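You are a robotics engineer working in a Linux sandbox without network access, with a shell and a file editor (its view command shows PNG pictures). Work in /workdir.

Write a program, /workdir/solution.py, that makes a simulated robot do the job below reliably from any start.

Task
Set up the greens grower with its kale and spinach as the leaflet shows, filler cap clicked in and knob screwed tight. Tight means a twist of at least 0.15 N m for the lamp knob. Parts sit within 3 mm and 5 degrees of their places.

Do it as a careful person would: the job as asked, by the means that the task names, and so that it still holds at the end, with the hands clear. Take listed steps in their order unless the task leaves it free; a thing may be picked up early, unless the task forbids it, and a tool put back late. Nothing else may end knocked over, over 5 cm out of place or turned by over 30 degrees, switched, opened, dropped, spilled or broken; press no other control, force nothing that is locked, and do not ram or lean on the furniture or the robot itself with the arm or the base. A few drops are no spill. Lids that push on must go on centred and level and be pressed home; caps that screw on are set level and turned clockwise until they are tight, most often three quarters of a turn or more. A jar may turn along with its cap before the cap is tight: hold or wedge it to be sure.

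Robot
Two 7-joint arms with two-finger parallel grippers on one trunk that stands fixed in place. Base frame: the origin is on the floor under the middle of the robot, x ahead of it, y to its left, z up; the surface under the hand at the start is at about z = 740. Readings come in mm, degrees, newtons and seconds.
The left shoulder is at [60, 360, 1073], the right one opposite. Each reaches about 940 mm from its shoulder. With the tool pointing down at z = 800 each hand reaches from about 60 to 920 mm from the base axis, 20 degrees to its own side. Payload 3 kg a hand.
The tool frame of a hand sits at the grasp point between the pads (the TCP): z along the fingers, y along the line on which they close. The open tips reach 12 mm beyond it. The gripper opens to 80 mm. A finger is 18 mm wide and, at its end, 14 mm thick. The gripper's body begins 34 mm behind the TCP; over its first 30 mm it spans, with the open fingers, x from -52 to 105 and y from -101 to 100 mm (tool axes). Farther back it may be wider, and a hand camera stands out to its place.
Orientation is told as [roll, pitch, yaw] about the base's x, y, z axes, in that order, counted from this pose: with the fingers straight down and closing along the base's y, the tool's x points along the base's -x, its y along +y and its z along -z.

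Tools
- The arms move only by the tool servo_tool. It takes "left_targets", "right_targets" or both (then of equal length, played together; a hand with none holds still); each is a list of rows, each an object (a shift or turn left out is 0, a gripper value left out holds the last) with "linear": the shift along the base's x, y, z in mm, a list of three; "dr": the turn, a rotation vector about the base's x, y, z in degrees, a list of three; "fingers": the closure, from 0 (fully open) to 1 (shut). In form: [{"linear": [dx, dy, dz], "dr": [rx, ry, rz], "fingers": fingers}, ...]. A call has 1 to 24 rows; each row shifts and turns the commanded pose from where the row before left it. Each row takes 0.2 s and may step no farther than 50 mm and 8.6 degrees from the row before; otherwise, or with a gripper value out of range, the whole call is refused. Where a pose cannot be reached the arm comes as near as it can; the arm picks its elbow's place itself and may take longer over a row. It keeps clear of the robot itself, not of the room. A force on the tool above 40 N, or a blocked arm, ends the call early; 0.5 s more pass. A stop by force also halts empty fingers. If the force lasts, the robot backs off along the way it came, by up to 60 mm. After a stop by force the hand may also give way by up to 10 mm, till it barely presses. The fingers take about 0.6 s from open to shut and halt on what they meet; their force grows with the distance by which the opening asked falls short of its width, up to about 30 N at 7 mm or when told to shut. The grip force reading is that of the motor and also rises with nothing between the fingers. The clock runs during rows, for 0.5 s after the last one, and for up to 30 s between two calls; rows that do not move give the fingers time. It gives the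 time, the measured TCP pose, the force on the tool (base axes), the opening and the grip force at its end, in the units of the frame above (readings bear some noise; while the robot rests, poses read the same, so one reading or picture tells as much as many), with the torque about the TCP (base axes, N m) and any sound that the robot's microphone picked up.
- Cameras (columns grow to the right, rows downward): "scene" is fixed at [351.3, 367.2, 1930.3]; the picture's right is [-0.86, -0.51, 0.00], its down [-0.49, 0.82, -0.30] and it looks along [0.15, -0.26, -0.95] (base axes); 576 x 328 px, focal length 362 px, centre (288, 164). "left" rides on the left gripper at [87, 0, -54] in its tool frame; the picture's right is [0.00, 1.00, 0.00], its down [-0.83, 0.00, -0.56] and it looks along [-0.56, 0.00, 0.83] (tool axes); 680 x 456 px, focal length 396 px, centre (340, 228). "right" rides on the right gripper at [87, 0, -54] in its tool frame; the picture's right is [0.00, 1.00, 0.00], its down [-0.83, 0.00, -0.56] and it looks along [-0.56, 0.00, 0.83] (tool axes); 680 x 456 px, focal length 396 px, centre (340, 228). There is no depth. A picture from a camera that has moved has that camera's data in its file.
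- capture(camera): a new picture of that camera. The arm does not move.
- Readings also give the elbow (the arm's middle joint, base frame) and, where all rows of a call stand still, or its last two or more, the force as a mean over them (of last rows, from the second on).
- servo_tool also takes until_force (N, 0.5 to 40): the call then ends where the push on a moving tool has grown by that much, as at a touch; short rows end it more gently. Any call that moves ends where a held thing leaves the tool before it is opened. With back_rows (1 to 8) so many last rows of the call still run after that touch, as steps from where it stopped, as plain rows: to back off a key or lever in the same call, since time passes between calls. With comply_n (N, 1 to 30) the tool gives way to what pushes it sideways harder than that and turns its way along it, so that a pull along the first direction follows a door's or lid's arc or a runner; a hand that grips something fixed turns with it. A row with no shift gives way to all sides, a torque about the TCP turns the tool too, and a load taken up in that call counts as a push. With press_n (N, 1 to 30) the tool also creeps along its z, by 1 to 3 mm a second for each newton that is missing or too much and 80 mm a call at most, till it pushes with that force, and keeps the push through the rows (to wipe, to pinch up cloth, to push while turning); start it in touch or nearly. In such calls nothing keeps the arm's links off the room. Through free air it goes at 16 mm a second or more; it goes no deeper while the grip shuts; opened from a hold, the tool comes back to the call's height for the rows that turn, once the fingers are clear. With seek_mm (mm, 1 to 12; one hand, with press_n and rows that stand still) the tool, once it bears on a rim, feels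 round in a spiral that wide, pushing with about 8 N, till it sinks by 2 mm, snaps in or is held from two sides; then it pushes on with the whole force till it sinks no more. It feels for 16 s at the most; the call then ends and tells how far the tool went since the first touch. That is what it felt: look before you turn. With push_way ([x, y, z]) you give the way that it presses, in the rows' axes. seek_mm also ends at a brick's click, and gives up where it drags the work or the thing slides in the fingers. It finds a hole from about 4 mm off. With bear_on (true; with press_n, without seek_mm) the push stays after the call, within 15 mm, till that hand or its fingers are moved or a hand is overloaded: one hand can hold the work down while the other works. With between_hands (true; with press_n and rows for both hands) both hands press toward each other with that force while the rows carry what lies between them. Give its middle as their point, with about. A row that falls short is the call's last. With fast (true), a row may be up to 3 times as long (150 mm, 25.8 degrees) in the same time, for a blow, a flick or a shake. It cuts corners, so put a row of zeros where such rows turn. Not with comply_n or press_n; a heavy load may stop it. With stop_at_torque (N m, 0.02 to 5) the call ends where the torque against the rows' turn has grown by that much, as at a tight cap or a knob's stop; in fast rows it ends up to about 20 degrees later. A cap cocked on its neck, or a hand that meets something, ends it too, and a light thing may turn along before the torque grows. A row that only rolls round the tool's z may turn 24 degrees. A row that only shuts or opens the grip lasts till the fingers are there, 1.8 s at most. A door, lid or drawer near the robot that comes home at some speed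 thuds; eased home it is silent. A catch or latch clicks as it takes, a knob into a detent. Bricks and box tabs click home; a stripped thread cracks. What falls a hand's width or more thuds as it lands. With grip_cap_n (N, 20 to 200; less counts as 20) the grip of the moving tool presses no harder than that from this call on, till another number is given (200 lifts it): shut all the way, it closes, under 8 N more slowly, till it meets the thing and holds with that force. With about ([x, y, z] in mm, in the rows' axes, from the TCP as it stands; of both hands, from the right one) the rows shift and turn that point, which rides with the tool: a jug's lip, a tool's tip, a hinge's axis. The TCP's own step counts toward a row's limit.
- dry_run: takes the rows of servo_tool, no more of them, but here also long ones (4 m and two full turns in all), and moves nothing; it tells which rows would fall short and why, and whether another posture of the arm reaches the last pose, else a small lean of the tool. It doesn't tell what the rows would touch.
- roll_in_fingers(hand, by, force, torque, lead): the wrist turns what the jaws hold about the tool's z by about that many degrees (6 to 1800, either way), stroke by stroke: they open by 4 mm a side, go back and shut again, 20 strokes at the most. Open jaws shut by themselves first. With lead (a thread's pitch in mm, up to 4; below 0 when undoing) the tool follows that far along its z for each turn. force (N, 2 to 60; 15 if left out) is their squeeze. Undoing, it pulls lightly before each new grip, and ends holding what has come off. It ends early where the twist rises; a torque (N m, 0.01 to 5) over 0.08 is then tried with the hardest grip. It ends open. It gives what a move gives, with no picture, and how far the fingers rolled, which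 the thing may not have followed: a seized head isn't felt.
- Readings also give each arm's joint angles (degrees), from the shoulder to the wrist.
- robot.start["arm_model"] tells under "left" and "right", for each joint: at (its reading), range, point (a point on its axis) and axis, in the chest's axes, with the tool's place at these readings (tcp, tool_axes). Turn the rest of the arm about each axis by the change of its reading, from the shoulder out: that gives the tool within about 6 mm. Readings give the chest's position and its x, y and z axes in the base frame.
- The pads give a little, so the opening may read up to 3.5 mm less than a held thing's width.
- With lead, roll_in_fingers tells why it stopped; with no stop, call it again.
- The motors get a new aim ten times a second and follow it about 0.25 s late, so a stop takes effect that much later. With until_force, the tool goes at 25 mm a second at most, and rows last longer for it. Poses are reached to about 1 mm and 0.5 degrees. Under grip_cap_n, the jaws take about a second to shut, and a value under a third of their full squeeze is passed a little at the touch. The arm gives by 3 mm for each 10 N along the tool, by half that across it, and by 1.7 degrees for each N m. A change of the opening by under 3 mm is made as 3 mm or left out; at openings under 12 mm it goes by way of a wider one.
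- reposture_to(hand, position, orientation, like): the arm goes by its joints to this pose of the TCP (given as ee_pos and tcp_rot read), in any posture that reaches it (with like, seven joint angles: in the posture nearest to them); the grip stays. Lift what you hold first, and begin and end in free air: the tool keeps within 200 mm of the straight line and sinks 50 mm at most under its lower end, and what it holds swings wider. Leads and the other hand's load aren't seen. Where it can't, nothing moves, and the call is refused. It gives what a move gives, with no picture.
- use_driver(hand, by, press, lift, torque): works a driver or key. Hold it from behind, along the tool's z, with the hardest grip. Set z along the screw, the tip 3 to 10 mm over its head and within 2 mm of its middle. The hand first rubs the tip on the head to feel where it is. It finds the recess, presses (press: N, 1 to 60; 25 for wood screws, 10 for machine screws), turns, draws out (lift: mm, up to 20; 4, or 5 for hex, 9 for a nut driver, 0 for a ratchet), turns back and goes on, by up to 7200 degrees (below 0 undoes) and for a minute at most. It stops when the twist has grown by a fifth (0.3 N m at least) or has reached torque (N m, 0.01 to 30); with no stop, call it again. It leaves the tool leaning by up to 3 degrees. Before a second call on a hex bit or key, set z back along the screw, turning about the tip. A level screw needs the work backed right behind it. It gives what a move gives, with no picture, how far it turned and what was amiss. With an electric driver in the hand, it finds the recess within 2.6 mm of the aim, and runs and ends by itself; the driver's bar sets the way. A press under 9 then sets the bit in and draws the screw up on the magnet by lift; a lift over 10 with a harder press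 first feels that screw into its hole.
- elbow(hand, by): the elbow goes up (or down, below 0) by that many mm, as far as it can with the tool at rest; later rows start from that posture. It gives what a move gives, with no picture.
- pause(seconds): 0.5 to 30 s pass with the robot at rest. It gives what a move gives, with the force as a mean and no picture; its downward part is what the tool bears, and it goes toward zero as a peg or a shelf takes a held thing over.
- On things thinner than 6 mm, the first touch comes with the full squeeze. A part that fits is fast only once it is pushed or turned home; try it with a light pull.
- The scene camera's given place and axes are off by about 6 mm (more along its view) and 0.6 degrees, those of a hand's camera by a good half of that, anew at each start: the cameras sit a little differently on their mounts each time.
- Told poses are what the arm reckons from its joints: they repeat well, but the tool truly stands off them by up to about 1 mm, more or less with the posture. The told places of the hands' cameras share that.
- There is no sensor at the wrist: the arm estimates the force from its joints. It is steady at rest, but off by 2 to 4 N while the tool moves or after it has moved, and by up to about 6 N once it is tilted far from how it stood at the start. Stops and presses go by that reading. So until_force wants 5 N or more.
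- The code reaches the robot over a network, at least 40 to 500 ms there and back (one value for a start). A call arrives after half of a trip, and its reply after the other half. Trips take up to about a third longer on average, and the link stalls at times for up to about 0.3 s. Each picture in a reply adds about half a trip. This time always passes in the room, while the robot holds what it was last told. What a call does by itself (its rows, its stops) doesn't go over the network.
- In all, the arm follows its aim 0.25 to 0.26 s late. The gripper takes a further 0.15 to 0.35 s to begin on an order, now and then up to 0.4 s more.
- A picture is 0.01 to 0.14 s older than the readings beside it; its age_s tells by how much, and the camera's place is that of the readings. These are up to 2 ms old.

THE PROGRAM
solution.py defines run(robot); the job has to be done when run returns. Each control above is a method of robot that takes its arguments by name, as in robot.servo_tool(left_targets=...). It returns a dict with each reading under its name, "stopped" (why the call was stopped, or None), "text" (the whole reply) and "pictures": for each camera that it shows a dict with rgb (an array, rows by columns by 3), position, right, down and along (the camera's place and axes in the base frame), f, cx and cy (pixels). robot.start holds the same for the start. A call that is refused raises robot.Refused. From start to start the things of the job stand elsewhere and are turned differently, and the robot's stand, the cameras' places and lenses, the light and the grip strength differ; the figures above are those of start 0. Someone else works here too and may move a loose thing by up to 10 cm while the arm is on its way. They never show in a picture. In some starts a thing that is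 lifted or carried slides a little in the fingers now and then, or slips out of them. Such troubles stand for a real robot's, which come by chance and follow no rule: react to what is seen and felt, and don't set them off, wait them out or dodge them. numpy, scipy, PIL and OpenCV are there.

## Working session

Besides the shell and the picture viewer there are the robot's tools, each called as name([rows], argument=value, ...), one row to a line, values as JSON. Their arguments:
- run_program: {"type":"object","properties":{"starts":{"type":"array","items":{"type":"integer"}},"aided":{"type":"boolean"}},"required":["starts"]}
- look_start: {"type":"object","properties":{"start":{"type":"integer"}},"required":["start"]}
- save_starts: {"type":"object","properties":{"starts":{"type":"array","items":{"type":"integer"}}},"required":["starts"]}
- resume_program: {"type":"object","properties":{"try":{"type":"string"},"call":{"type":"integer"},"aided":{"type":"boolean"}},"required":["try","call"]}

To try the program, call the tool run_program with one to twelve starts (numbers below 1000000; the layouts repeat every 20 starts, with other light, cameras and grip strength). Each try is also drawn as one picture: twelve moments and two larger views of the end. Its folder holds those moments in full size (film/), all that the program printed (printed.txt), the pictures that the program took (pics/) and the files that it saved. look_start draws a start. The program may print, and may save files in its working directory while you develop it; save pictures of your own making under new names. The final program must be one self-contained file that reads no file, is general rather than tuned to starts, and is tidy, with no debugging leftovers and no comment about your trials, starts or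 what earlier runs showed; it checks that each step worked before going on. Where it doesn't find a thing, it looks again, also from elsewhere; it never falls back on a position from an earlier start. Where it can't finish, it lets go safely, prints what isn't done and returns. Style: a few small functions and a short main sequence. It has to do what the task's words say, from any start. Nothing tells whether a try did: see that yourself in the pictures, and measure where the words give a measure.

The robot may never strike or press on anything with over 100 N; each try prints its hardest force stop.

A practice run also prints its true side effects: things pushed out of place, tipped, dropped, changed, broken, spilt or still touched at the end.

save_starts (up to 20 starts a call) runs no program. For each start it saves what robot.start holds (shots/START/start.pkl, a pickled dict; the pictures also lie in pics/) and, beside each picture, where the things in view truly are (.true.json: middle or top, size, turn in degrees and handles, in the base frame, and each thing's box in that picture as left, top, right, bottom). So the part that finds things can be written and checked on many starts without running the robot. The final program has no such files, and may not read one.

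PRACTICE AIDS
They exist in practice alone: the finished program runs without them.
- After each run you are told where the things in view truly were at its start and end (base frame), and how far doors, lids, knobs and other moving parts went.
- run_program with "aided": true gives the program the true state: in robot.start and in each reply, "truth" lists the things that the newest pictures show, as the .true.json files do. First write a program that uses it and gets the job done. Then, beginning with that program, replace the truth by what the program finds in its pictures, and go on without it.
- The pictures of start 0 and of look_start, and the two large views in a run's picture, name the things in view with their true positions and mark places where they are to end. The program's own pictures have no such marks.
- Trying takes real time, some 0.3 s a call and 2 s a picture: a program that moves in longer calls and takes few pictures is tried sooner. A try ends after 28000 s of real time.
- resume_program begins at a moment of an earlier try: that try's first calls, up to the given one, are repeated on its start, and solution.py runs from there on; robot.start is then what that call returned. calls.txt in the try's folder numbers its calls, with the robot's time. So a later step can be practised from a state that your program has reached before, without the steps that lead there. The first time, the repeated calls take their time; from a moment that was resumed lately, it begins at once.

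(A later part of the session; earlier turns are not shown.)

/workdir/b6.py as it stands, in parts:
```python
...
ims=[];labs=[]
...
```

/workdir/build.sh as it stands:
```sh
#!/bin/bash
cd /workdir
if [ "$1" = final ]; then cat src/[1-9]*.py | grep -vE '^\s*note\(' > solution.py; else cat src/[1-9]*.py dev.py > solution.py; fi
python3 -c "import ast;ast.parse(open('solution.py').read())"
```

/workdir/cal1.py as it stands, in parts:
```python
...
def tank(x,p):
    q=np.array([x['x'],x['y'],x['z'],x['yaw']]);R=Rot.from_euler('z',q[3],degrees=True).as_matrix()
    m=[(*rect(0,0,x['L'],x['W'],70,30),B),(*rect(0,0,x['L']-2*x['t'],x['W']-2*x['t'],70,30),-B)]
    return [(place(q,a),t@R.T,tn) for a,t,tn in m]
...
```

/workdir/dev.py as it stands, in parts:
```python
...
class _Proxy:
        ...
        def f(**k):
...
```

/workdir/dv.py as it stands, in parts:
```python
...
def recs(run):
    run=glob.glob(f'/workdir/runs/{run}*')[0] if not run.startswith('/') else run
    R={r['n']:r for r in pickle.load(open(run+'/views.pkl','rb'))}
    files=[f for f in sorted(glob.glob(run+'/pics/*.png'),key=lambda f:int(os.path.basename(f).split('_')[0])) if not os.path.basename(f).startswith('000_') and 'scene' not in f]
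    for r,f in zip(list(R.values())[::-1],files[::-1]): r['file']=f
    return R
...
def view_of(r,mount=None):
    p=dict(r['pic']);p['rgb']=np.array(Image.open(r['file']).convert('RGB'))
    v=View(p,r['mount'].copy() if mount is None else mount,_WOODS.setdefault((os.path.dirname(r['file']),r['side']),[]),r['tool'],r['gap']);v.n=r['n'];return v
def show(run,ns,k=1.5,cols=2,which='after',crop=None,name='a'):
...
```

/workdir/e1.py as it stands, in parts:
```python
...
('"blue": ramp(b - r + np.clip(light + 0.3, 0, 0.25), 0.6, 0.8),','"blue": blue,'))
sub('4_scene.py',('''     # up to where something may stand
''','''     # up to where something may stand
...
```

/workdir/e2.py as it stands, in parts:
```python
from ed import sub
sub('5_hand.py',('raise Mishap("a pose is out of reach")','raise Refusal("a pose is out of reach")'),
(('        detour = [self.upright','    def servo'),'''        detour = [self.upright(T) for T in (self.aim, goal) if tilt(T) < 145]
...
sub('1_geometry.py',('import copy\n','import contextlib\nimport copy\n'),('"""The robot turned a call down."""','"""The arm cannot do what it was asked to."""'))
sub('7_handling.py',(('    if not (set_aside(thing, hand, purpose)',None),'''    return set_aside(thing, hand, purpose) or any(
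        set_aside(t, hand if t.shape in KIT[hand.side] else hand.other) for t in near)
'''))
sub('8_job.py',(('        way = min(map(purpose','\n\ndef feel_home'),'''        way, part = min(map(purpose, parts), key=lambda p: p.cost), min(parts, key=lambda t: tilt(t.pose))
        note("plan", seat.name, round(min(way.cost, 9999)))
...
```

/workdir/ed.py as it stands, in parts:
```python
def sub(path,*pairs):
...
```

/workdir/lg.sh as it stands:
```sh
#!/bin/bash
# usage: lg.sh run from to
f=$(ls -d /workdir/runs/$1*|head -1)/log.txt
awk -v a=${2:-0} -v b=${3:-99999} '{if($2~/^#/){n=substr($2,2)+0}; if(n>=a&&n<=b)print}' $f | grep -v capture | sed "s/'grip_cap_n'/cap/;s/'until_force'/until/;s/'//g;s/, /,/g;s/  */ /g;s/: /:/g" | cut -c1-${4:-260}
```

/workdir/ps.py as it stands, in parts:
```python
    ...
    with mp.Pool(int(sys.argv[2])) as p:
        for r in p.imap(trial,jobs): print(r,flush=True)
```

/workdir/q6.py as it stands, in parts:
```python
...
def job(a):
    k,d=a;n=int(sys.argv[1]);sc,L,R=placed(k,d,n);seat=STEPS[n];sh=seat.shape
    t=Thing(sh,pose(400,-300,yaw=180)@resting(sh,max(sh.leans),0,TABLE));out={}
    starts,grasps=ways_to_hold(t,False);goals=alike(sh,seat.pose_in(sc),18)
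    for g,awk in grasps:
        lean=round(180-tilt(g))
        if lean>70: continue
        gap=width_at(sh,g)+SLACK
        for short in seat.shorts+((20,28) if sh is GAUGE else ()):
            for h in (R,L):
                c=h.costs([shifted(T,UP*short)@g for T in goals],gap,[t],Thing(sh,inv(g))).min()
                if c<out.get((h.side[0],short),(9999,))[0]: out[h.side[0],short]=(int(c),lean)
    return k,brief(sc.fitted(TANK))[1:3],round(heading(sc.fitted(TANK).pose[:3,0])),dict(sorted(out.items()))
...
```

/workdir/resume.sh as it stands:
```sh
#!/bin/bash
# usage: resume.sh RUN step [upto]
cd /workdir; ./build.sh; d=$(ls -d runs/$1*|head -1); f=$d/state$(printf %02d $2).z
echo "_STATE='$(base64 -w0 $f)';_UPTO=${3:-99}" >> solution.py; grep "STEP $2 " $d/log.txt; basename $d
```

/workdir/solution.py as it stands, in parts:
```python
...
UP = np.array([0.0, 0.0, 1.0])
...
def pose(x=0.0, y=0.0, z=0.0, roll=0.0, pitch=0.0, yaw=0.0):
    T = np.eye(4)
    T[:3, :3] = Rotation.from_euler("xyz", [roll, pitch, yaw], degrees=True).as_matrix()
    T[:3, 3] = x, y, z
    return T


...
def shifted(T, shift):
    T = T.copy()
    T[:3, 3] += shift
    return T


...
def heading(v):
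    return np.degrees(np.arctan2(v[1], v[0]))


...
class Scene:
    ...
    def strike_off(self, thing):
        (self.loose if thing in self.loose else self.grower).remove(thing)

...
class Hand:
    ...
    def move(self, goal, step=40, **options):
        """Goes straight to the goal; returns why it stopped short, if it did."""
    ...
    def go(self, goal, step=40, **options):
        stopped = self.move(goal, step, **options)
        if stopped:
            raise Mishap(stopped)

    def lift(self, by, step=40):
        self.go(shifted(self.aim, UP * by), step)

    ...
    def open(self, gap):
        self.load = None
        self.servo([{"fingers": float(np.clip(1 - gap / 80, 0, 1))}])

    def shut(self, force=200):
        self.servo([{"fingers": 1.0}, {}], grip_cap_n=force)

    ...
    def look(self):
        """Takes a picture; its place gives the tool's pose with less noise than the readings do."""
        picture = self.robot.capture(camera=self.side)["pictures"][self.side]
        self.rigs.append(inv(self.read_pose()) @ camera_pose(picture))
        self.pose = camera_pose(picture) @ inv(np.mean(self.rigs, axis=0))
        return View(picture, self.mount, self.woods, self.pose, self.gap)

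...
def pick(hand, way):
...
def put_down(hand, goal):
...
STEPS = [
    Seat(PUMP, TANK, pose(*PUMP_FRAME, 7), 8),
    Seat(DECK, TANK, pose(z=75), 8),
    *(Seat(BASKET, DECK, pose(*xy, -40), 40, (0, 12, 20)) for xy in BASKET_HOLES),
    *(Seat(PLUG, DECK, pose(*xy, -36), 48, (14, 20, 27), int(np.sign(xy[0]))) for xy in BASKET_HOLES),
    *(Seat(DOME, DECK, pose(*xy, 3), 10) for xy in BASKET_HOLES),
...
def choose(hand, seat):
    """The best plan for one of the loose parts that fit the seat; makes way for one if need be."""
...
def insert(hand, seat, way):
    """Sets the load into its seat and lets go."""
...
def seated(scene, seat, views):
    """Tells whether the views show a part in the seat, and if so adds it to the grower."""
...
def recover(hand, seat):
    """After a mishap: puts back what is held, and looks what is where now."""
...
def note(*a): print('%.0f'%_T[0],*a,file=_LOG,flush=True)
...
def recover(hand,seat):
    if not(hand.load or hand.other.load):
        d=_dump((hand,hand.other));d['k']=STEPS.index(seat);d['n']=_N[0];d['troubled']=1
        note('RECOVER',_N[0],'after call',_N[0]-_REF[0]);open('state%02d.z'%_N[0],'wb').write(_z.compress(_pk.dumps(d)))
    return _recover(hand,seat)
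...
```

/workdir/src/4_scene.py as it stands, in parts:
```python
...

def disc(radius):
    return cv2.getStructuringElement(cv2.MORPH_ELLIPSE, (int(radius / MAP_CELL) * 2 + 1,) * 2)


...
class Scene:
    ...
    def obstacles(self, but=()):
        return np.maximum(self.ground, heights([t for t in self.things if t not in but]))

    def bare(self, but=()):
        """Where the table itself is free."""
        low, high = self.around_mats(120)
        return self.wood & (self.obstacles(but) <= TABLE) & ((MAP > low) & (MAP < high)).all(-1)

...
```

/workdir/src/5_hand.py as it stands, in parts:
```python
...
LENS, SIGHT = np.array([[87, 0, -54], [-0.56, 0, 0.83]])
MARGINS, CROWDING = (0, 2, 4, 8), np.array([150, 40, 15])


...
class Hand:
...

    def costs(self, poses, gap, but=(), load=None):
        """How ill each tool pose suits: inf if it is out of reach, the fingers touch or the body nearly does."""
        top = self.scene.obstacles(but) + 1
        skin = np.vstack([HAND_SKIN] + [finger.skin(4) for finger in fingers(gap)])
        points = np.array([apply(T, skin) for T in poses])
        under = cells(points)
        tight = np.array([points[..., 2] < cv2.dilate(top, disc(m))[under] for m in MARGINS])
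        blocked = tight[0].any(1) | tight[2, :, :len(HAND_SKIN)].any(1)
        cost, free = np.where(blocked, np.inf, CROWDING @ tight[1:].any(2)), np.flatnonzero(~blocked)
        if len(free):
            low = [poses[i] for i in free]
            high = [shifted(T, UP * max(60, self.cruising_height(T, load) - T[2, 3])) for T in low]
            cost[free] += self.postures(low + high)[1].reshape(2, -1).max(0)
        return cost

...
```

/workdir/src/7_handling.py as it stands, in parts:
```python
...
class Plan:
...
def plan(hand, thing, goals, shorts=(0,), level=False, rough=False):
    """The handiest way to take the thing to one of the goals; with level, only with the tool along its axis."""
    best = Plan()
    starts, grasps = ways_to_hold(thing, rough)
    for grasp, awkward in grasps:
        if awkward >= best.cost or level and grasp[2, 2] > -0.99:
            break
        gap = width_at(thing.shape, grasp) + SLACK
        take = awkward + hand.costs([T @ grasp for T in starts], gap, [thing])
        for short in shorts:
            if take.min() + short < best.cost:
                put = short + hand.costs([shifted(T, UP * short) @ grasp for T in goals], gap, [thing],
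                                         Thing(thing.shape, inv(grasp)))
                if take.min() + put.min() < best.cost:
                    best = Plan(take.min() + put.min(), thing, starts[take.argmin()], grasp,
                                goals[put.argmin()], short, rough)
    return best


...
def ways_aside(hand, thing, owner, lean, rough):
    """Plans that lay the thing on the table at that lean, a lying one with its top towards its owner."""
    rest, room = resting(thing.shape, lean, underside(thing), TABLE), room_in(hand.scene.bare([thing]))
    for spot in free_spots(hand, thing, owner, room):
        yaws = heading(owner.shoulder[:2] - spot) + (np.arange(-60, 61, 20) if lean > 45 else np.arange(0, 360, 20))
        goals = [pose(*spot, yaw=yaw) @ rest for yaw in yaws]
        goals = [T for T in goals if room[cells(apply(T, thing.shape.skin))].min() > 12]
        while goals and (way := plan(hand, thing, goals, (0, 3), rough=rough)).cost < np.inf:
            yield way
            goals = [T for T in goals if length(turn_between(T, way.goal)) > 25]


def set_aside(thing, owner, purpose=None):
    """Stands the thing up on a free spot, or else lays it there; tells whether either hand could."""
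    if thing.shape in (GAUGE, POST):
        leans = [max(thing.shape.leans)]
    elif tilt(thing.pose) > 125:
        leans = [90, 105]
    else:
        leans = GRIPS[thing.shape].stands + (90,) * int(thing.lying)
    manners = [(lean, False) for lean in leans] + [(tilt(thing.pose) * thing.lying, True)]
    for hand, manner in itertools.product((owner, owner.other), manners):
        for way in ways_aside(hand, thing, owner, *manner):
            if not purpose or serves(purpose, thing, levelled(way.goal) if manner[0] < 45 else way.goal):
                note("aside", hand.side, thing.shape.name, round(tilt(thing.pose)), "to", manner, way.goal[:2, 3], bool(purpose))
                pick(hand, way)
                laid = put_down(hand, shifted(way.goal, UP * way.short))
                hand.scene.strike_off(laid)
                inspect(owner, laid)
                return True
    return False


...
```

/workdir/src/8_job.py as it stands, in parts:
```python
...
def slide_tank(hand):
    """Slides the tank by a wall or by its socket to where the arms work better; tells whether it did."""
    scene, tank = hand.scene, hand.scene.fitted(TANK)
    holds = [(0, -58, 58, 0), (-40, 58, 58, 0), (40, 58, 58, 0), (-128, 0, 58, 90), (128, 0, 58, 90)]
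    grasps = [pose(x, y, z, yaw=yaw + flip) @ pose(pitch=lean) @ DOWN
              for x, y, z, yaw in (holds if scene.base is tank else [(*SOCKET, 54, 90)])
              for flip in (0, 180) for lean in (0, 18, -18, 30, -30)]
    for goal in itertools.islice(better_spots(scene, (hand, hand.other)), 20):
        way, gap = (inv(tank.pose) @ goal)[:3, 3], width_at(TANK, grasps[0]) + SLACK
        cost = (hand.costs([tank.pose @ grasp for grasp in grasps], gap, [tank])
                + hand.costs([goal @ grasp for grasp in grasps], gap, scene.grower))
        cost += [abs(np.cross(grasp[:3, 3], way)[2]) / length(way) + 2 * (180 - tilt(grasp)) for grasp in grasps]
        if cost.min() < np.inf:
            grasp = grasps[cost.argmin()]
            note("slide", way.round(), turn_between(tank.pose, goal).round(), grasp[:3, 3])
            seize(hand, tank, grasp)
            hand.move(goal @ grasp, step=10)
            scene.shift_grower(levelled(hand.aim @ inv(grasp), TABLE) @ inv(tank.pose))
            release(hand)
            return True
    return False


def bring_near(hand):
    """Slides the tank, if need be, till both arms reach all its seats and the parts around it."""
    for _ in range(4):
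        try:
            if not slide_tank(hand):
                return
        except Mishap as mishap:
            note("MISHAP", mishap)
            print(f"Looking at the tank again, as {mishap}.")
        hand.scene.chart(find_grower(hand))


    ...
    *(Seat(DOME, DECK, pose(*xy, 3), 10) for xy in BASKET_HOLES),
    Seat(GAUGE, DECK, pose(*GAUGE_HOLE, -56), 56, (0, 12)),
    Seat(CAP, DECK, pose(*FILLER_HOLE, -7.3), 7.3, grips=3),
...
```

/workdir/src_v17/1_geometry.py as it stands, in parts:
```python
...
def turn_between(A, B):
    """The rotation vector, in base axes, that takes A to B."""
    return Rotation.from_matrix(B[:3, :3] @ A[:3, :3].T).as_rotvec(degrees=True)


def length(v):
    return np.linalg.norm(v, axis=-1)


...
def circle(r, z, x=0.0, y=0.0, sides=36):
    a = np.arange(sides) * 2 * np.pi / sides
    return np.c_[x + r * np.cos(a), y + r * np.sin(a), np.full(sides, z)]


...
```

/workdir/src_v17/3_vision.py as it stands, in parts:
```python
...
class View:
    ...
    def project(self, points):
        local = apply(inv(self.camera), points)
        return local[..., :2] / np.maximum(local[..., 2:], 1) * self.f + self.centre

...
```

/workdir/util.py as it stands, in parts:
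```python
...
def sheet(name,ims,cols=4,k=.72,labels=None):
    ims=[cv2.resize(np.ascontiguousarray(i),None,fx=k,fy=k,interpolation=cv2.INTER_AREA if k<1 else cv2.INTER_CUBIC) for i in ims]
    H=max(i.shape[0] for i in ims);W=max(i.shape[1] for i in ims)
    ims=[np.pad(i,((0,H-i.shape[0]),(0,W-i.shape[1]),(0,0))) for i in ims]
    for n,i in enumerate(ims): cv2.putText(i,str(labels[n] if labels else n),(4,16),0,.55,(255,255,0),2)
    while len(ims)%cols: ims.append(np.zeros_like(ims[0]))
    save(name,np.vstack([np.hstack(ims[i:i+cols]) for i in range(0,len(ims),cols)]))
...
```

```bash
cd /workdir; cat > q2.py <<'E'
from ed import sub
sub('8_job.py',
('-56), 56, (0, 12))','-56), 56, (0, 12, 20, 28))'),
('''        cost = (hand.costs([tank.pose @ grasp for grasp in grasps], gap, [tank])
                + hand.costs([goal @ grasp for grasp in grasps], gap, scene.grower))''',
'''        cost = (hand.costs([tank.pose @ grasp for grasp in grasps], gap, scene.skylines([tank]))
                + hand.costs([goal @ grasp for grasp in grasps], gap, scene.skylines(scene.grower)))'''))
sub('4_scene.py',
('''    def bare(self, but=()):''','''    def skylines(self, but):
        """For each margin, the height above which a point keeps that far from everything."""
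        top = self.obstacles(but) + 1
        return [cv2.dilate(top, disc(margin)) for margin in MARGINS]

    def bare(self, but=()):'''),
('''

def disc(radius):''','''MARGINS, CROWDING = (0, 2, 4, 8), np.array([150, 40, 15])     # and the cost of coming nearer than each


def disc(radius):'''))
sub('5_hand.py',
('''MARGINS, CROWDING = (0, 2, 4, 8), np.array([150, 40, 15])
''',''),
('def costs(self, poses, gap, but=(), load=None):','def costs(self, poses, gap, skylines, load=None):'),
('''        top = self.scene.obstacles(but) + 1
''',''),
('[points[..., 2] < cv2.dilate(top, disc(m))[under] for m in MARGINS]','[points[..., 2] < top[under] for top in skylines]'))
sub('7_handling.py',
('''    best = Plan()
''','''    best, skylines = Plan(), hand.scene.skylines([thing])
'''),
('for T in starts], gap, [thing])','for T in starts], gap, skylines)'),
('for T in goals], gap, [thing],','for T in goals], gap, skylines,'),
('for way in ways_aside(hand, thing, owner, *manner):','for way in ways_aside(hand, thing, owner, *manner):'),
('''        while goals and (way := plan(hand, thing, goals, (0, 3), rough=rough)).cost < np.inf:
            yield way
            goals = [T for T in goals if length(turn_between(T, way.goal)) > 25]
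''','''        for _ in range(4):
            if not goals or (way := plan(hand, thing, goals, (0, 3), rough=rough)).cost == np.inf:
                break
            yield way
            goals = [T for T in goals if length(turn_between(T, way.goal)) > 25]
'''))
E
python3 q2.py; sed -n 1,10p src/4_scene.py; sed -i 's/gap,\[t\],Thing/gap,sc.skylines([t]),Thing/' q6.py; sed -i 's/p.imap(trial/p.imap_unordered(trial/' ps.py; grep -n "STEP 14" runs/040_start14[68]/log.txt runs/040_start137/log.txt; python3 -c "
from dv import *
R=recs('040_start146');ns=[n for n,r in R.items() if any(f['name']=='gauge' for f in r['fits'])];print(ns);show('040_start146',ns[:4],k=1.2)"
```

```text
# ---------------------------------------------------------------- what is where

MAP_LOW, MAP_CELLS, MAP_CELL = np.array([100.0, -800.0]), np.array([500, 850]), 2.0
MAP = MAP_LOW + MAP_CELL * np.moveaxis(np.indices(MAP_CELLS), 0, -1)
MARGINS, CROWDING = (0, 2, 4, 8), np.array([150, 40, 15])     # and the cost of coming nearer than each


def disc(radius):
runs/040_start146/log.txt:634:656 STEP 14 gauge after call 367
runs/040_start148/log.txt:681:700 STEP 14 gauge after call 408
runs/040_start137/log.txt:605:566 STEP 14 gauge after call 359
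[372, 379, 381, 386]
```

View /workdir/v/a.png

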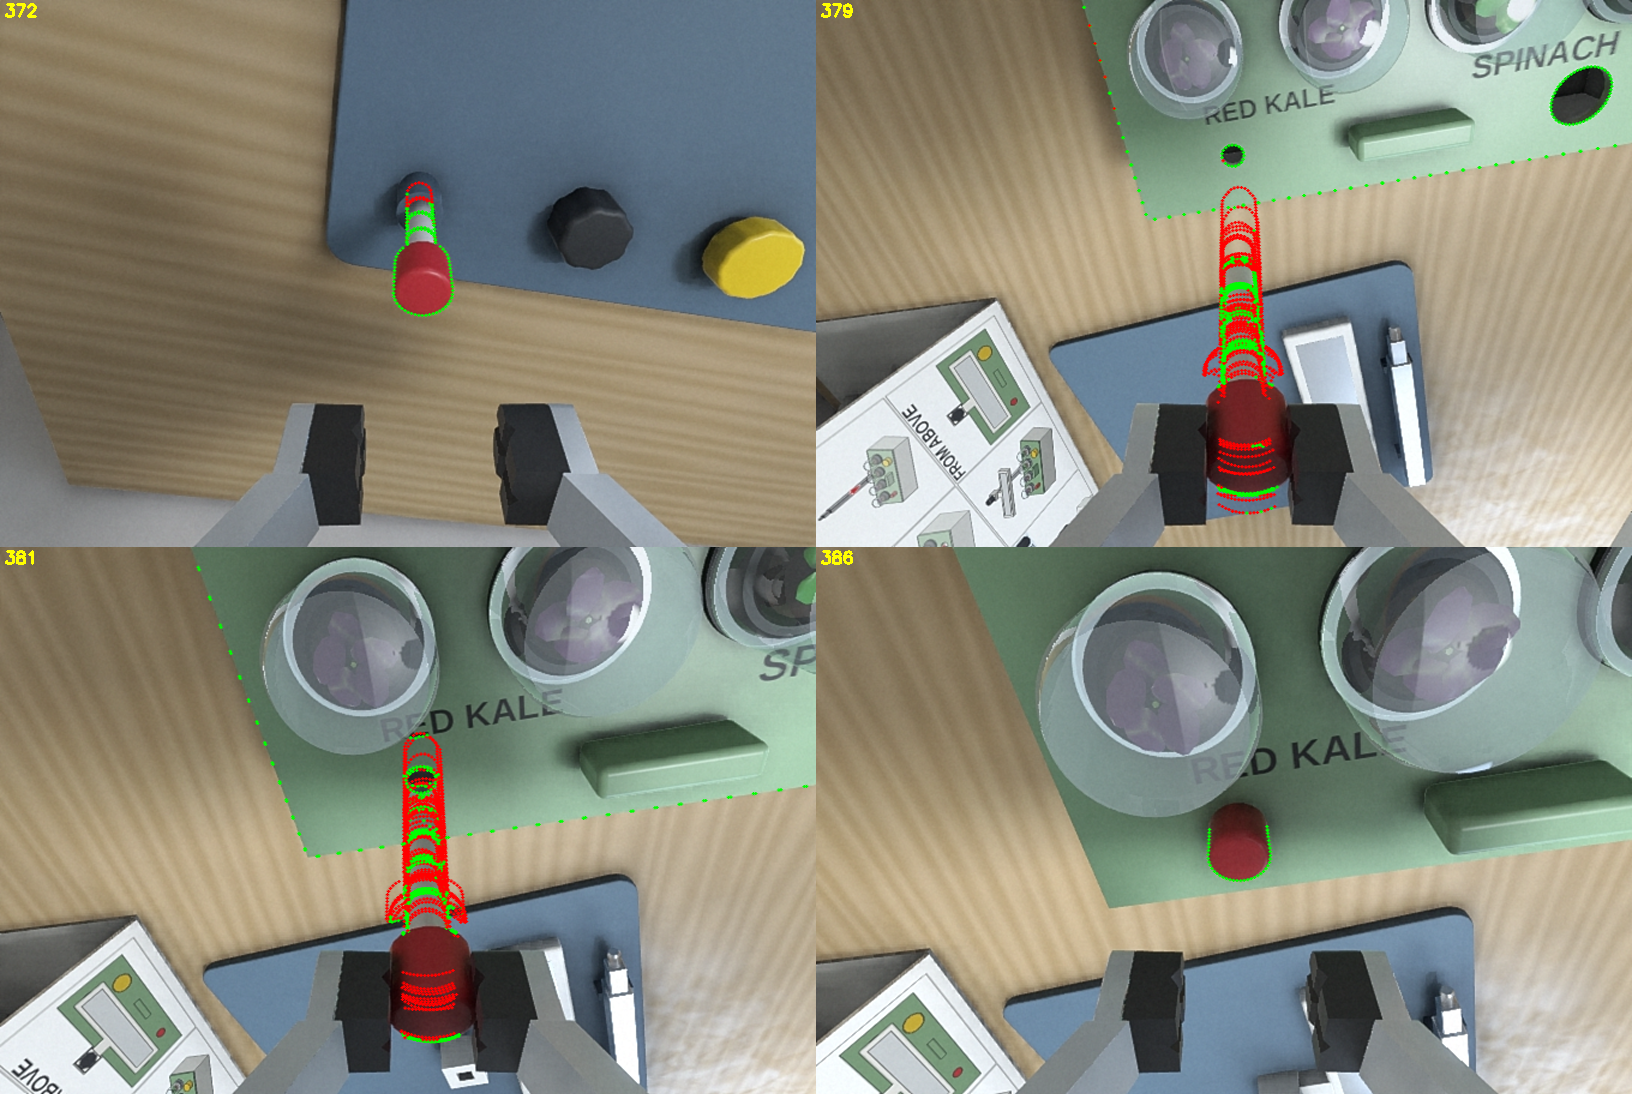

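```bash
cd /workdir; cat > lay.txt <<'E'
def _EXP(L,R):
    seat=STEPS[_K];way=choose(R,seat);pick(R,way)
    goal=pose(*_AT,yaw=heading(way.start[:3,0]))@pose(pitch=_LEAN)
    R.scene.strike_off(put_down(R,goal));recover(R,seat)
E
./resume.sh 040_start146 14 15; cat lay.txt >> solution.py; echo "_K=14;_AT=(590,-90,MAT+2);_LEAN=-25" >> solution.py
```

```text
656 STEP 14 gauge after call 367
040_start146
```

resume_program(try="040_start146", call=367)

```text
start 146: the program ran to its end; ended at 4896 s after 1363 calls; force stops 1, the hardest at 40 N; side effects: none; picture: runs/041_start146/film.png
truly, at the start (base frame, mm): grower tank middle [613.0, 201.0, 775.0], turned -169.0 degrees; water pump middle [713.0, 18.0, 771.0], turned -90.0 degrees; planting deck middle [669.0, 516.0, 765.0], turned -82.0 degrees; net basket middle [493.0, 18.0, 774.0], turned -90.0 degrees; kale plug middle [571.0, -147.0, 773.0], turned -23.0 degrees; clear dome middle [641.0, 18.0, 767.0], turned -90.0 degrees; net basket middle [493.0, -54.0, 774.0], turned -90.0 degrees; kale plug middle [567.0, 18.0, 773.0], turned -90.0 degrees; clear dome middle [641.0, -54.0, 767.0], turned -90.0 degrees; net basket middle [493.0, -126.0, 774.0], turned -90.0 degrees; spinach plug middle [784.0, -133.0, 751.0], turned -96.0 degrees; clear dome middle [641.0, -126.0, 767.0], turned -90.0 degrees; spinach plug middle [588.0, -60.0, 773.0], turned 120.0 degrees; clear dome middle [585.0, -245.0, 765.0], turned -78.0 degrees; water gauge middle [713.0, -198.0, 784.0], turned -90.0 degrees; lamp post middle [458.0, 487.0, 763.0], turned 64.0 degrees
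truly, at the end (base frame, mm): grower tank middle [499.0, 185.0, 775.0], turned 150.0 degrees; planting deck middle [508.0, 201.0, 820.0], turned 150.0 degrees; net basket middle [578.0, 140.0, 801.0], turned -121.0 degrees; kale plug middle [525.0, 170.0, 804.0], turned -18.0 degrees; clear dome middle [420.0, 230.0, 837.0], turned -83.0 degrees; net basket middle [474.0, 200.0, 801.0], turned -119.0 degrees; kale plug middle [578.0, 141.0, 804.0], turned -112.0 degrees; clear dome middle [578.0, 141.0, 837.0], turned -149.0 degrees; net basket middle [526.0, 170.0, 801.0], turned -117.0 degrees; spinach plug middle [422.0, 231.0, 804.0], turned -116.0 degrees; clear dome middle [525.0, 171.0, 837.0], turned -161.0 degrees; net basket middle [421.0, 230.0, 801.0], turned 91.0 degrees; spinach plug middle [474.0, 200.0, 804.0], turned 124.0 degrees; clear dome middle [475.0, 201.0, 837.0], turned 27.0 degrees; water gauge middle [602.0, 185.0, 794.0], turned 147.0 degrees; lamp post middle [458.0, 487.0, 763.0], turned 47.0 degrees
Trying the gauge again, as the gauge is not seen in its place.
Trying the gauge again, as no gauge is in sight.
Trying the gauge again, as there is no way to fit the gauge.
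Trying the gauge again, as the gauge slipped out.
Trying the dome again, as there is no way to fit the dome.
Trying the dome again, as the dome is not where it was.
Trying the dome again, as the arm finds no way.
Trying the dome again, as the dome is not where it was.
Trying the dome again, as the arm finds no way.
Trying the gauge again, as the gauge slipped out.
Trying the gauge again, as the gauge slipped out.
Trying the gauge again, as there is no way to fit the gauge.
Trying the gauge again, as there is no way to fit the gauge.
Trying the gauge again, as no gauge is in sight.
stopped the gauge slipped out
The right hand could not be withdrawn: stopped in row 1 (right hand): the held thing left the tool; the commanded pose is now the measured one.
```

```bash
cd /workdir; grep -v '^[0-9]* *fit\|#' runs/041_start146/log.txt | cut -c1-170 | grep -v "seated dome" | head -90; ./lg.sh 041_start146 395 440 190 | grep -v "fit gauge"
```

```text
0 plan gauge 4
681 RECOVER 383 after call 383
700 seated gauge [-0.6  0.6  0.6] 1.9 0.11 0.0
700 stock [('gau', 574, -91, 757, 86, 0.84)]
718 inspect ('gau', 574, -91, 757, 86, 0.95) [('gau', 574, -91, 756, 85, 0.84)]
718 STEP 14 gauge after call 401
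718 plan gauge 297
756 depth gauge [ 0.05 -0.12 28.02]
768 seated gauge [ 1.7 -0.3  0.3] 6.4 0.88 0.71
768 MISHAP the gauge is not seen in its place
768 RECOVER 427 after call 427
786 seated gauge [ 2.4 -0.4 -0.2] 6.1 0.9 0.72
786 stock []
832 stock []
884 stock []
934 stock [('gau', 583, 217, 784, 0, 0.17)]
979 inspect ('gau', 583, 217, 784, 0, 0.34) []
1008 stock [('gau', 582, 217, 794, 2, 0.71)]
1053 inspect ('gau', 582, 217, 794, 2, 0.95) []
1053 MISHAP no gauge is in sight
1053 RECOVER 499 after call 499
1074 seated gauge [ 2.2 -0.6 -0.1] 6.3 0.9 0.71
1074 stock [('gau', 578, 215, 795, 7, 0.63)]
1102 inspect ('gau', 578, 215, 795, 7, 0.88) []
1126 stock [('gau', 578, 215, 795, 7, 0.63)]
1166 inspect ('gau', 578, 215, 795, 7, 0.88) []
1196 stock [('gau', 579, 215, 795, 6, 0.66)]
1236 inspect ('gau', 579, 215, 795, 6, 0.9) []
1259 stock [('gau', 579, 216, 794, 6, 0.65)]
1303 inspect ('gau', 579, 216, 794, 6, 0.89) []
1333 stock [('gau', 581, 216, 794, 1, 0.69)]
1376 inspect ('gau', 581, 216, 794, 1, 0.92) [('gau', 579, 221, 784, 0, 0.1)]
1376 plan gauge 9999
1376 MISHAP there is no way to fit the gauge
1376 RECOVER 589 after call 589
1423 seated gauge [ 2.8  0.  -0.5] 5.7 0.93 0.72
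1423 stock [('gau', 569, 190, 824, 90, 0.23)]
1455 inspect ('gau', 569, 190, 824, 90, 0.35) []
1479 stock [('gau', 569, 190, 824, 90, 0.23)]
1521 inspect ('gau', 569, 190, 824, 90, 0.35) []
1551 stock [('gau', 581, 217, 794, 2, 0.72)]
1591 inspect ('gau', 581, 217, 794, 2, 0.98) []
1615 stock [('gau', 581, 217, 794, 2, 0.66)]
1659 inspect ('gau', 581, 217, 794, 2, 0.9) [('gau', 582, 217, 794, 0, 0.58)]
1659 plan gauge 9999
1659 aside right gauge 0 to (np.float64(0.0), True) [378.  54.] True
1678 MISHAP the gauge slipped out
1678 RECOVER 667 after call 667
1699 seated gauge [ 2.  -0.1 -0.3] 7.0 0.88 0.46
1699 stock [('dom', 484, 172, 841, 148, 0.73), ('gau', 576, 200, 784, 0, 0.09), ('dom', 545, 185, 837, 89, 0.46)]
1740 inspect ('dom', 484, 172, 841, 148, 0.8) [('dom', 484, 172, 841, 147, 0.8)]
1756 inspect ('gau', 576, 200, 784, 0, 0.32) []
1772 inspect ('dom', 545, 185, 837, 89, 0.7) []
1795 stock [('gau', 576, 200, 784, 0, 0.09), ('dom', 545, 185, 837, 89, 0.46)]
1836 inspect ('gau', 576, 200, 784, 0, 0.32) []
1852 inspect ('dom', 545, 185, 837, 89, 0.7) [('dom', 545, 186, 836, 88, 0.38)]
1881 stock []
1930 stock [('gau', 575, 201, 794, 4, 0.41)]
1974 inspect ('gau', 575, 201, 794, 4, 0.86) []
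2005 stock []
2005 STEP 11 dome after call 764
2005 plan dome 9999
2005 aside right dome 88 to (np.float64(87.73969619178682), True) [397.87287478  51.58006831] False
2074 inspect ('dom', 380, 54, 763, 88, 0.0) [('dom', 382, 50, 762, 90, 0.52)]
2074 plan dome 9999
2074 aside right dome 90 to (np.float64(89.59387947670476), True) [ 359.18772718 -109.51073187] False
2141 inspect ('dom', 342, -104, 762, 90, 0.0) [('dom', 345, -100, 762, 179, 0.9)]
2141 plan dome 9999
2141 aside right dome 147 to (np.float64(147.04646940333808), True) [388.30015117  59.24495231] False
2211 inspect ('dom', 380, 54, 768, 147, 0.0) [('dom', 370, 49, 762, 179, 0.92)]
2211 plan dome 9999
2211 aside right dome 179 to (90, False) [363.60812033 -53.96945819] False
2284 inspect ('dom', 346, -50, 765, 90, 0.0) [('dom', 348, -50, 762, 91, 0.55)]
2284 plan dome 9999
2284 aside right dome 91 to (14, False) [ 345.23368123 -101.06550019] True
2312 sag 108
2339 inspect ('dom', 342, -104, 763, 14, 0.0) [('dom', 342, -105, 758, 0, 0.91)]
2339 MISHAP there is no way to fit the dome
2339 RECOVER 876 after call 876
2363 stock [('dom', 583, 152, 839, 21, 0.78), ('dom', 295, 315, 762, 90, 0.33), ('dom', 416, 160, 831, 115, 0.28)]
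2404 inspect ('dom', 583, 152, 839, 21, 0.88) [('dom', 583, 152, 840, 20, 0.79)]
2418 inspect ('dom', 295, 315, 762, 90, 0.62) [('dom', 296, 313, 763, 90, 0.56)]
2442 stock []
2494 stock [('gau', 574, 197, 794, 7, 0.67)]
2535 inspect ('gau', 574, 197, 794, 7, 0.99) []
2560 stock [('gau', 577, 200, 784, 0, 0.18)]
2604 inspect ('gau', 577, 200, 784, 0, 0.37) []
2635 stock [('gau', 576, 199, 851, 179, 0.29)]
2679 inspect ('gau', 576, 199, 851, 179, 0.38) []
2679 STEP 10 dome after call 966
700 seated gauge [-0.6 0.6 0.6] 1.9 0.11 0.0
700 seated dome [-0.2 -0.3 0.5] 0.4 0.95 0.75
700 seated dome [0.1 0.2 0.5] 0.2 0.9 0.72
700 seated dome [-0.4 0.4 0.3] 0.5 0.88 0.73
700 seated dome [-0.5 -0.4 0.5] 0.4 0.95 0.66
700 stock [(gau,574,-91,757,86,0.84)]
711 #396 repos r {} [532.1,-116.3,951.7] [-0.1,7.8,29.9] F [1.2,1.0,-0.8] g 80.1 0.1 
714 #398 repos r {} [540.3,-57.3,952.1] [0.2,8.0,-45.0] F [1.4,-0.8,-1.8] g 80.1 0.1 
718 #400 repos r {} [587.1,-138.7,952.3] [-0.2,7.9,105.1] F [0.0,2.3,-0.3] g 80.1 0.0 
718 inspect (gau,574,-91,757,86,0.95) [(gau,574,-91,756,85,0.84)]
718 STEP 14 gauge after call 401
718 plan gauge 297
727 #402 repos r {} [546.7,-95.3,935.9] [0.0,45.1,-172.4] F [0.0,-3.1,-0.2] g 80.1 0.1 
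729 #403 servo r {n:1,d:[0,0,0],f:0.66} [546.9,-95.4,935.8] [0.0,45.1,-172.5] F [0.1,-3.0,-0.2] g 27.2 0.1 
730 #404 servo r {n:3,d:[0.0,0.0,-109.9]} [546.4,-95.1,826.2] [-0.1,45.2,-172.5] F [0.4,-3.1,-0.5] g 27.2 0.0 
731 #406 servo r {n:1,d:[-0.3,0.2,-30.0]} [546.8,-94.8,795.6] [0.0,45.1,-172.5] F [-0.6,-4.7,1.2] g 27.2 0.0 
733 #407 servo r {until:8,n:6,d:[0.0,0.0,-30.0]} [546.6,-94.7,765.7] [0.0,45.1,-172.5] F [0.5,-3.1,1.1] g 27.2 0.0 
734 #408 servo r {cap:200,n:2,d:[0,0,0],f:1.0} [546.6,-94.8,765.8] [0.0,45.1,-172.5] F [0.7,-2.8,1.1] g 16.8 24.9 
736 #409 servo r {n:3,d:[0.0,0.0,30.0]} [546.1,-95.0,795.9] [0.0,45.0,-172.5] F [0.1,-3.9,-1.8] g 16.8 24.9 
737 #410 servo r {n:4,d:[0.0,0.0,139.9]} [545.9,-94.9,936.0] [0.0,45.0,-172.5] F [0.8,-4.0,-1.5] g 16.8 25.3 
742 #411 repos r {} [573.3,209.4,979.3] [0.2,-40.4,101.1] F [2.1,-1.5,-1.4] g 16.8 25.3 
743 #412 servo r {n:2,d:[0.0,0.0,-77.2]} [574.1,208.9,902.4] [0.1,-40.4,101.0] F [3.1,-1.0,-0.4] g 16.8 24.5 
745 #413 repos l {} [484.8,367.0,1071.4] [0.1,-8.0,-60.3] F [0.2,-1.8,-1.9] g 80.1 0.2 
748 #415 repos l {} [695.7,339.8,1071.3] [-0.2,-8.0,-135.1] F [0.1,-1.3,-0.7] g 80.1 0.1 
752 #417 repos l {} [379.6,540.2,1060.1] [0.0,0.0,0.2] F [1.9,-1.8,-1.2] g 80.1 0.0 
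752 fit deck [414,416] d [ 1.32 -0.8 0.01] [-0. -0. -0.] sup 0.80
754 #418 servo r {n:2,d:[1.0,-1.8,-17.3]} [574.6,207.5,884.9] [0.2,-40.4,101.1] F [1.8,-0.7,0.1] g 16.8 25.2 
756 #419 servo r {until:6,n:9,d:[0.0,0.0,-32.0]} [574.5,207.3,852.4] [0.2,-40.4,101.0] F [1.4,-1.7,-0.6] g 16.8 25.1 
756 depth gauge [ 0.05 -0.12 28.02]
758 #420 servo r {n:1,d:[0,0,0],f:0.67} [574.4,207.3,852.5] [0.2,-40.3,101.1] F [1.4,-1.5,-0.6] g 26.9 0.0 
759 #421 servo r {n:4,d:[0.0,0.0,50.0]} [574.3,207.5,901.6] [0.2,-40.3,101.0] F [0.9,-1.0,-0.1] g 26.9 0.1 
760 #422 servo r {n:2,d:[0.0,0.0,55.3]} [574.3,207.1,957.0] [0.2,-40.3,101.0] F [1.2,-1.3,-1.3] g 26.9 0.0 
764 #423 repos r {} [437.3,123.8,1015.5] [0.1,0.0,44.9] F [-1.2,1.6,-0.5] g 26.9 0.0 
765 #424 servo r {n:1,d:[0,0,0],f:0.0} [437.2,123.7,1015.0] [0.1,0.0,45.0] F [-0.7,0.2,-1.3] g 79.8 0.0 
768 #426 repos r {} [534.5,111.0,1015.0] [0.0,-0.1,120.1] F [-0.7,1.4,-1.1] g 79.8 0.1 
768 fit deck [425,427] d [-1.35 0.74 0.11] [ 0. -0. 0.] sup 0.97
768 seated gauge [ 1.7 -0.3 0.3] 6.4 0.88 0.71
768 MISHAP the gauge is not seen in its place
768 RECOVER 427 after call 427
772 #428 repos r {} [435.4,123.9,1015.1] [-0.1,-0.3,45.0] F [1.5,1.7,-0.9] g 79.8 0.0 
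775 #430 repos r {} [533.3,111.8,1015.3] [0.0,0.1,120.3] F [-0.3,0.9,-0.5] g 79.8 0.1 
775 fit deck [429,431] d [ 0.19 -0.1 0.1 ] [ 0. -0. -0.] sup 0.95
778 #432 repos r {} [485.3,62.1,1010.4] [-0.2,7.7,45.0] F [2.9,3.6,-0.1] g 79.8 0.0 
781 #434 repos r {} [473.8,147.4,1010.6] [0.0,8.2,-30.1] F [0.9,1.2,-0.4] g 79.8 0.1 
786 #436 repos r {} [569.9,50.8,1010.7] [-0.1,7.9,120.1] F [0.3,1.9,-1.0] g 79.8 0.2 
786 seated gauge [ 2.4 -0.4 -0.2] 6.1 0.9 0.72
786 seated dome [-0. 0. 0.3] 0.4 0.86 0.76
786 seated dome [0.2 0.3 0.1] 0.5 0.81 0.75
786 seated dome [-0.5 0.7 -0.1] 0.8 0.89 0.74
786 seated dome [-0.7 -0.3 0.1] 0.5 0.95 0.69
786 stock []
815 #438 repos r {} [430.0,-210.1,1102.4] [0.0,14.7,-0.1] F [2.3,3.1,-0.5] g 79.8 0.0 
818 #440 repos r {} [697.0,-210.3,1079.1] [-0.1,22.0,0.0] F [0.1,4.0,-1.2] g 79.8 0.0 
```

```bash
cd /workdir; python3 -c "
from dv import *
R=recs('041_start146');ims=[]
for n in (414,416,425,427,433,437):
    v=view_of(R[n]);c=v.project(np.array([575,215,830.])).astype(int);x,y=np.clip(c[0]-70,0,540),np.clip(c[1]-70,0,316)
    im=v.rgb.astype(np.uint8).copy()
    im=cv2.resize(im[y:y+140,x:x+140],None,fx=4,fy=4,interpolation=cv2.INTER_CUBIC)
    for p in v.project(circle(5.4,815,572.4,215.4)): cv2.circle(im,tuple(((p-[x,y]+.5)*4).astype(int)),1,(0,0,255),-1)
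    ims.append(im)
sheet('a',ims,3,1,[414,416,425,427,433,437])
"; grep "fit gauge \[41" runs/041_start146/log.txt | head -20
```

```text
752   fit gauge [414, 416] d [-0.04 -0.5   1.25] [-0. -0.  0.] sup 0.78
752   fit gauge [414, 416] d [-1.25 -0.48 -0.65] [-0.  -0.2  0. ] sup 0.80
752   fit gauge [414, 416] d [-3.09 -0.44 -3.47] [ 0.  -0.2 -0. ] sup 0.79
752   fit gauge [414, 416] d [ 0.67 -0.43  2.37] [ 0.   0.2 -0. ] sup 0.56
752   fit gauge [414, 416] d [-0.96 -0.38 -0.22] [ 0.   0.1 -0. ] sup 0.57
752   fit gauge [414, 416] d [ 3.58 -0.49 -0.1 ] [-0.   7.1  0. ] sup 0.78
752   fit gauge [414, 416] d [-3.06 -0.52  3.48] [-0.  -7.7  0. ] sup 0.80
752   fit gauge [414, 416] d [ 3.58  0.65 -1.6 ] [-0.  13.4  0.2] sup 0.59
752   fit gauge [414, 416] d [-3.46 -1.34  1.09] [ 0.1 -3.1 -0.5] sup 0.29
752   fit gauge [414, 416] d [ 0.35 -0.48 -4.38] [0.  6.9 0. ] sup 0.80
752   fit gauge [414, 416] d [-6.4  -0.47 -0.84] [-0.  -7.9 -0. ] sup 0.80
752   fit gauge [414, 416] d [ 4.64 -0.41 -5.48] [-0.  14.9  0.1] sup 0.71
752   fit gauge [414, 416] d [-3.11 -1.17 -0.73] [ 0.1 -3.8 -0.2] sup 0.26
752   fit gauge [414, 416] d [ 3.61 -0.42  0.16] [ 0.   7.6 -0. ] sup 0.55
752   fit gauge [414, 416] d [-2.9  -0.43  3.77] [ 0.  -5.3 -0.1] sup 0.60
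752   fit gauge [414, 416] d [ 4.09  0.35 -0.79] [-0.   8.2  0. ] sup 0.43
752   fit gauge [414, 416] d [-1.96 -0.97  2.86] [ 0.  -0.1 -0.2] sup 0.23
```

View /workdir/v/a.png

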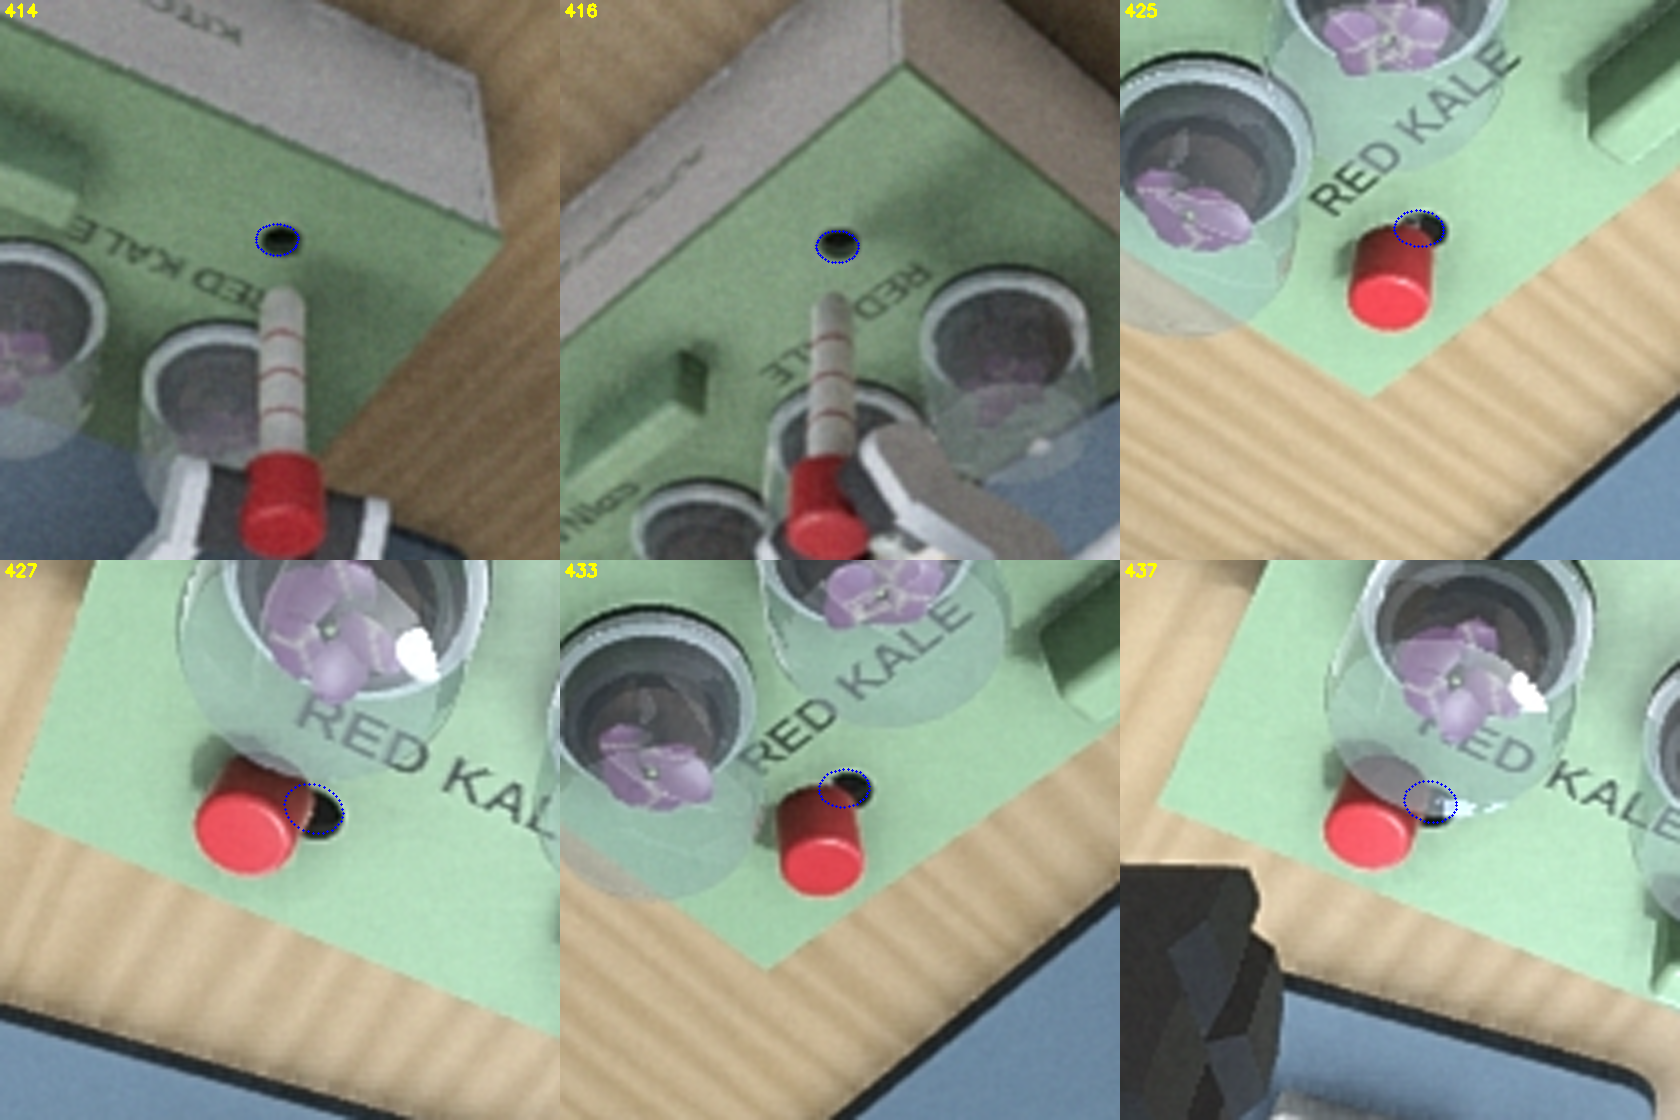

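```bash
cd /workdir; for d in runs/0[1-4]*_start*; do n=$(wc -l < $d/calls.txt); case $d in *041_*|*039_*) continue;; esac; cat $d/printed.txt | sort -u | sed "s|^|$(basename $d) |"; done > allprint.txt; cut -d' ' -f1 allprint.txt | sort -u | wc -l; sed 's/.*, as //' allprint.txt | cut -c1-60 | sort | uniq -c | sort -rn | head -40; grep gauge allprint.txt | grep -v Stopped
```

```text
58
      5 the fingers missed the basket.
      4 the basket is not where it was.
      3 the tank is not where it was.
      3 the plug slipped out.
      3 the dome slipped out.
      3 the basket slipped out.
      2 there is no way to take the post. Not fitted: post, lamp, kn
      2 the robot refused: it found no way there; nothing moved. Not
      2 the pump slipped out.
      2 the pump lies another way round.
      2 the pump is not where it was.
      2 the post does not go in.
      2 the filler cap is not where it was.
      2 the dome is not where it was.
      2 the arm finds no way.
      2 no pump is in sight. Not fitted: pump, deck, basket, basket,
      2 a dome has left its place.
      1 there is no way to take the pump. Not fitted: pump, deck, ba
      1 there is no way to take the plug. Not fitted: spinach plug, 
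      1 there is no way to take the knob. Not fitted: knob.
      1 there is no way to fit the kale plug. Not fitted: kale plug,
      1 there is no way to fit the kale plug.
      1 the post slipped out.
      1 the post is not where it was.
      1 the post does not go in. Not fitted: post, lamp, knob.
      1 the lamp slipped out.
      1 the grower is not where it was. Not fitted: pump, deck, bask
      1 the grower is not where it was.
      1 the fingers touched something above the pump. Not fitted: pu
      1 the fingers touched something above the pump.
      1 the fingers touched something above the dome.
      1 the fingers touched something above the basket.
      1 the fingers missed the plug.
      1 the dome is not where it was. Not fitted: dome, dome, gauge,
      1 the deck slipped out.
      1 the deck is not where it was.
      1 the basket does not go in.
      1 no dome is in sight.
      1 no basket is in sight. Not fitted: basket, kale plug, kale p
      1 far alobash: runs/027_start78/calls.txt: No such file or directory
bash: runs/027_start79/calls.txt: No such file or directory
bash: runs/027_start82/calls.txt: No such file or directory
bash: runs/027_start87/calls.txt: No such file or directory
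```

```bash
cd /workdir; ./resume.sh 040_start146 14 15; cat >> solution.py <<'E'
def _EXP(L,R):
    seat=STEPS[14];way=choose(R,seat);pick(R,way);insert(R,seat,way);home=shifted(R.aim,-UP*50)
    for h in (8,12,12,12,16,16,20,20,20,24,28,28):
        R.move(home,step=6,until_force=8);R.shut();R.lift(h,step=6);R.open(27);R.go(shifted(home,UP*50),step=15)
        ok=seated(R.scene,seat,[R.look()]);note('DROP',h,ok)
        if not ok: break
        R.scene.grower.pop()
    raise KeyError('upto')
E
```

```text
656 STEP 14 gauge after call 367
040_start146
```

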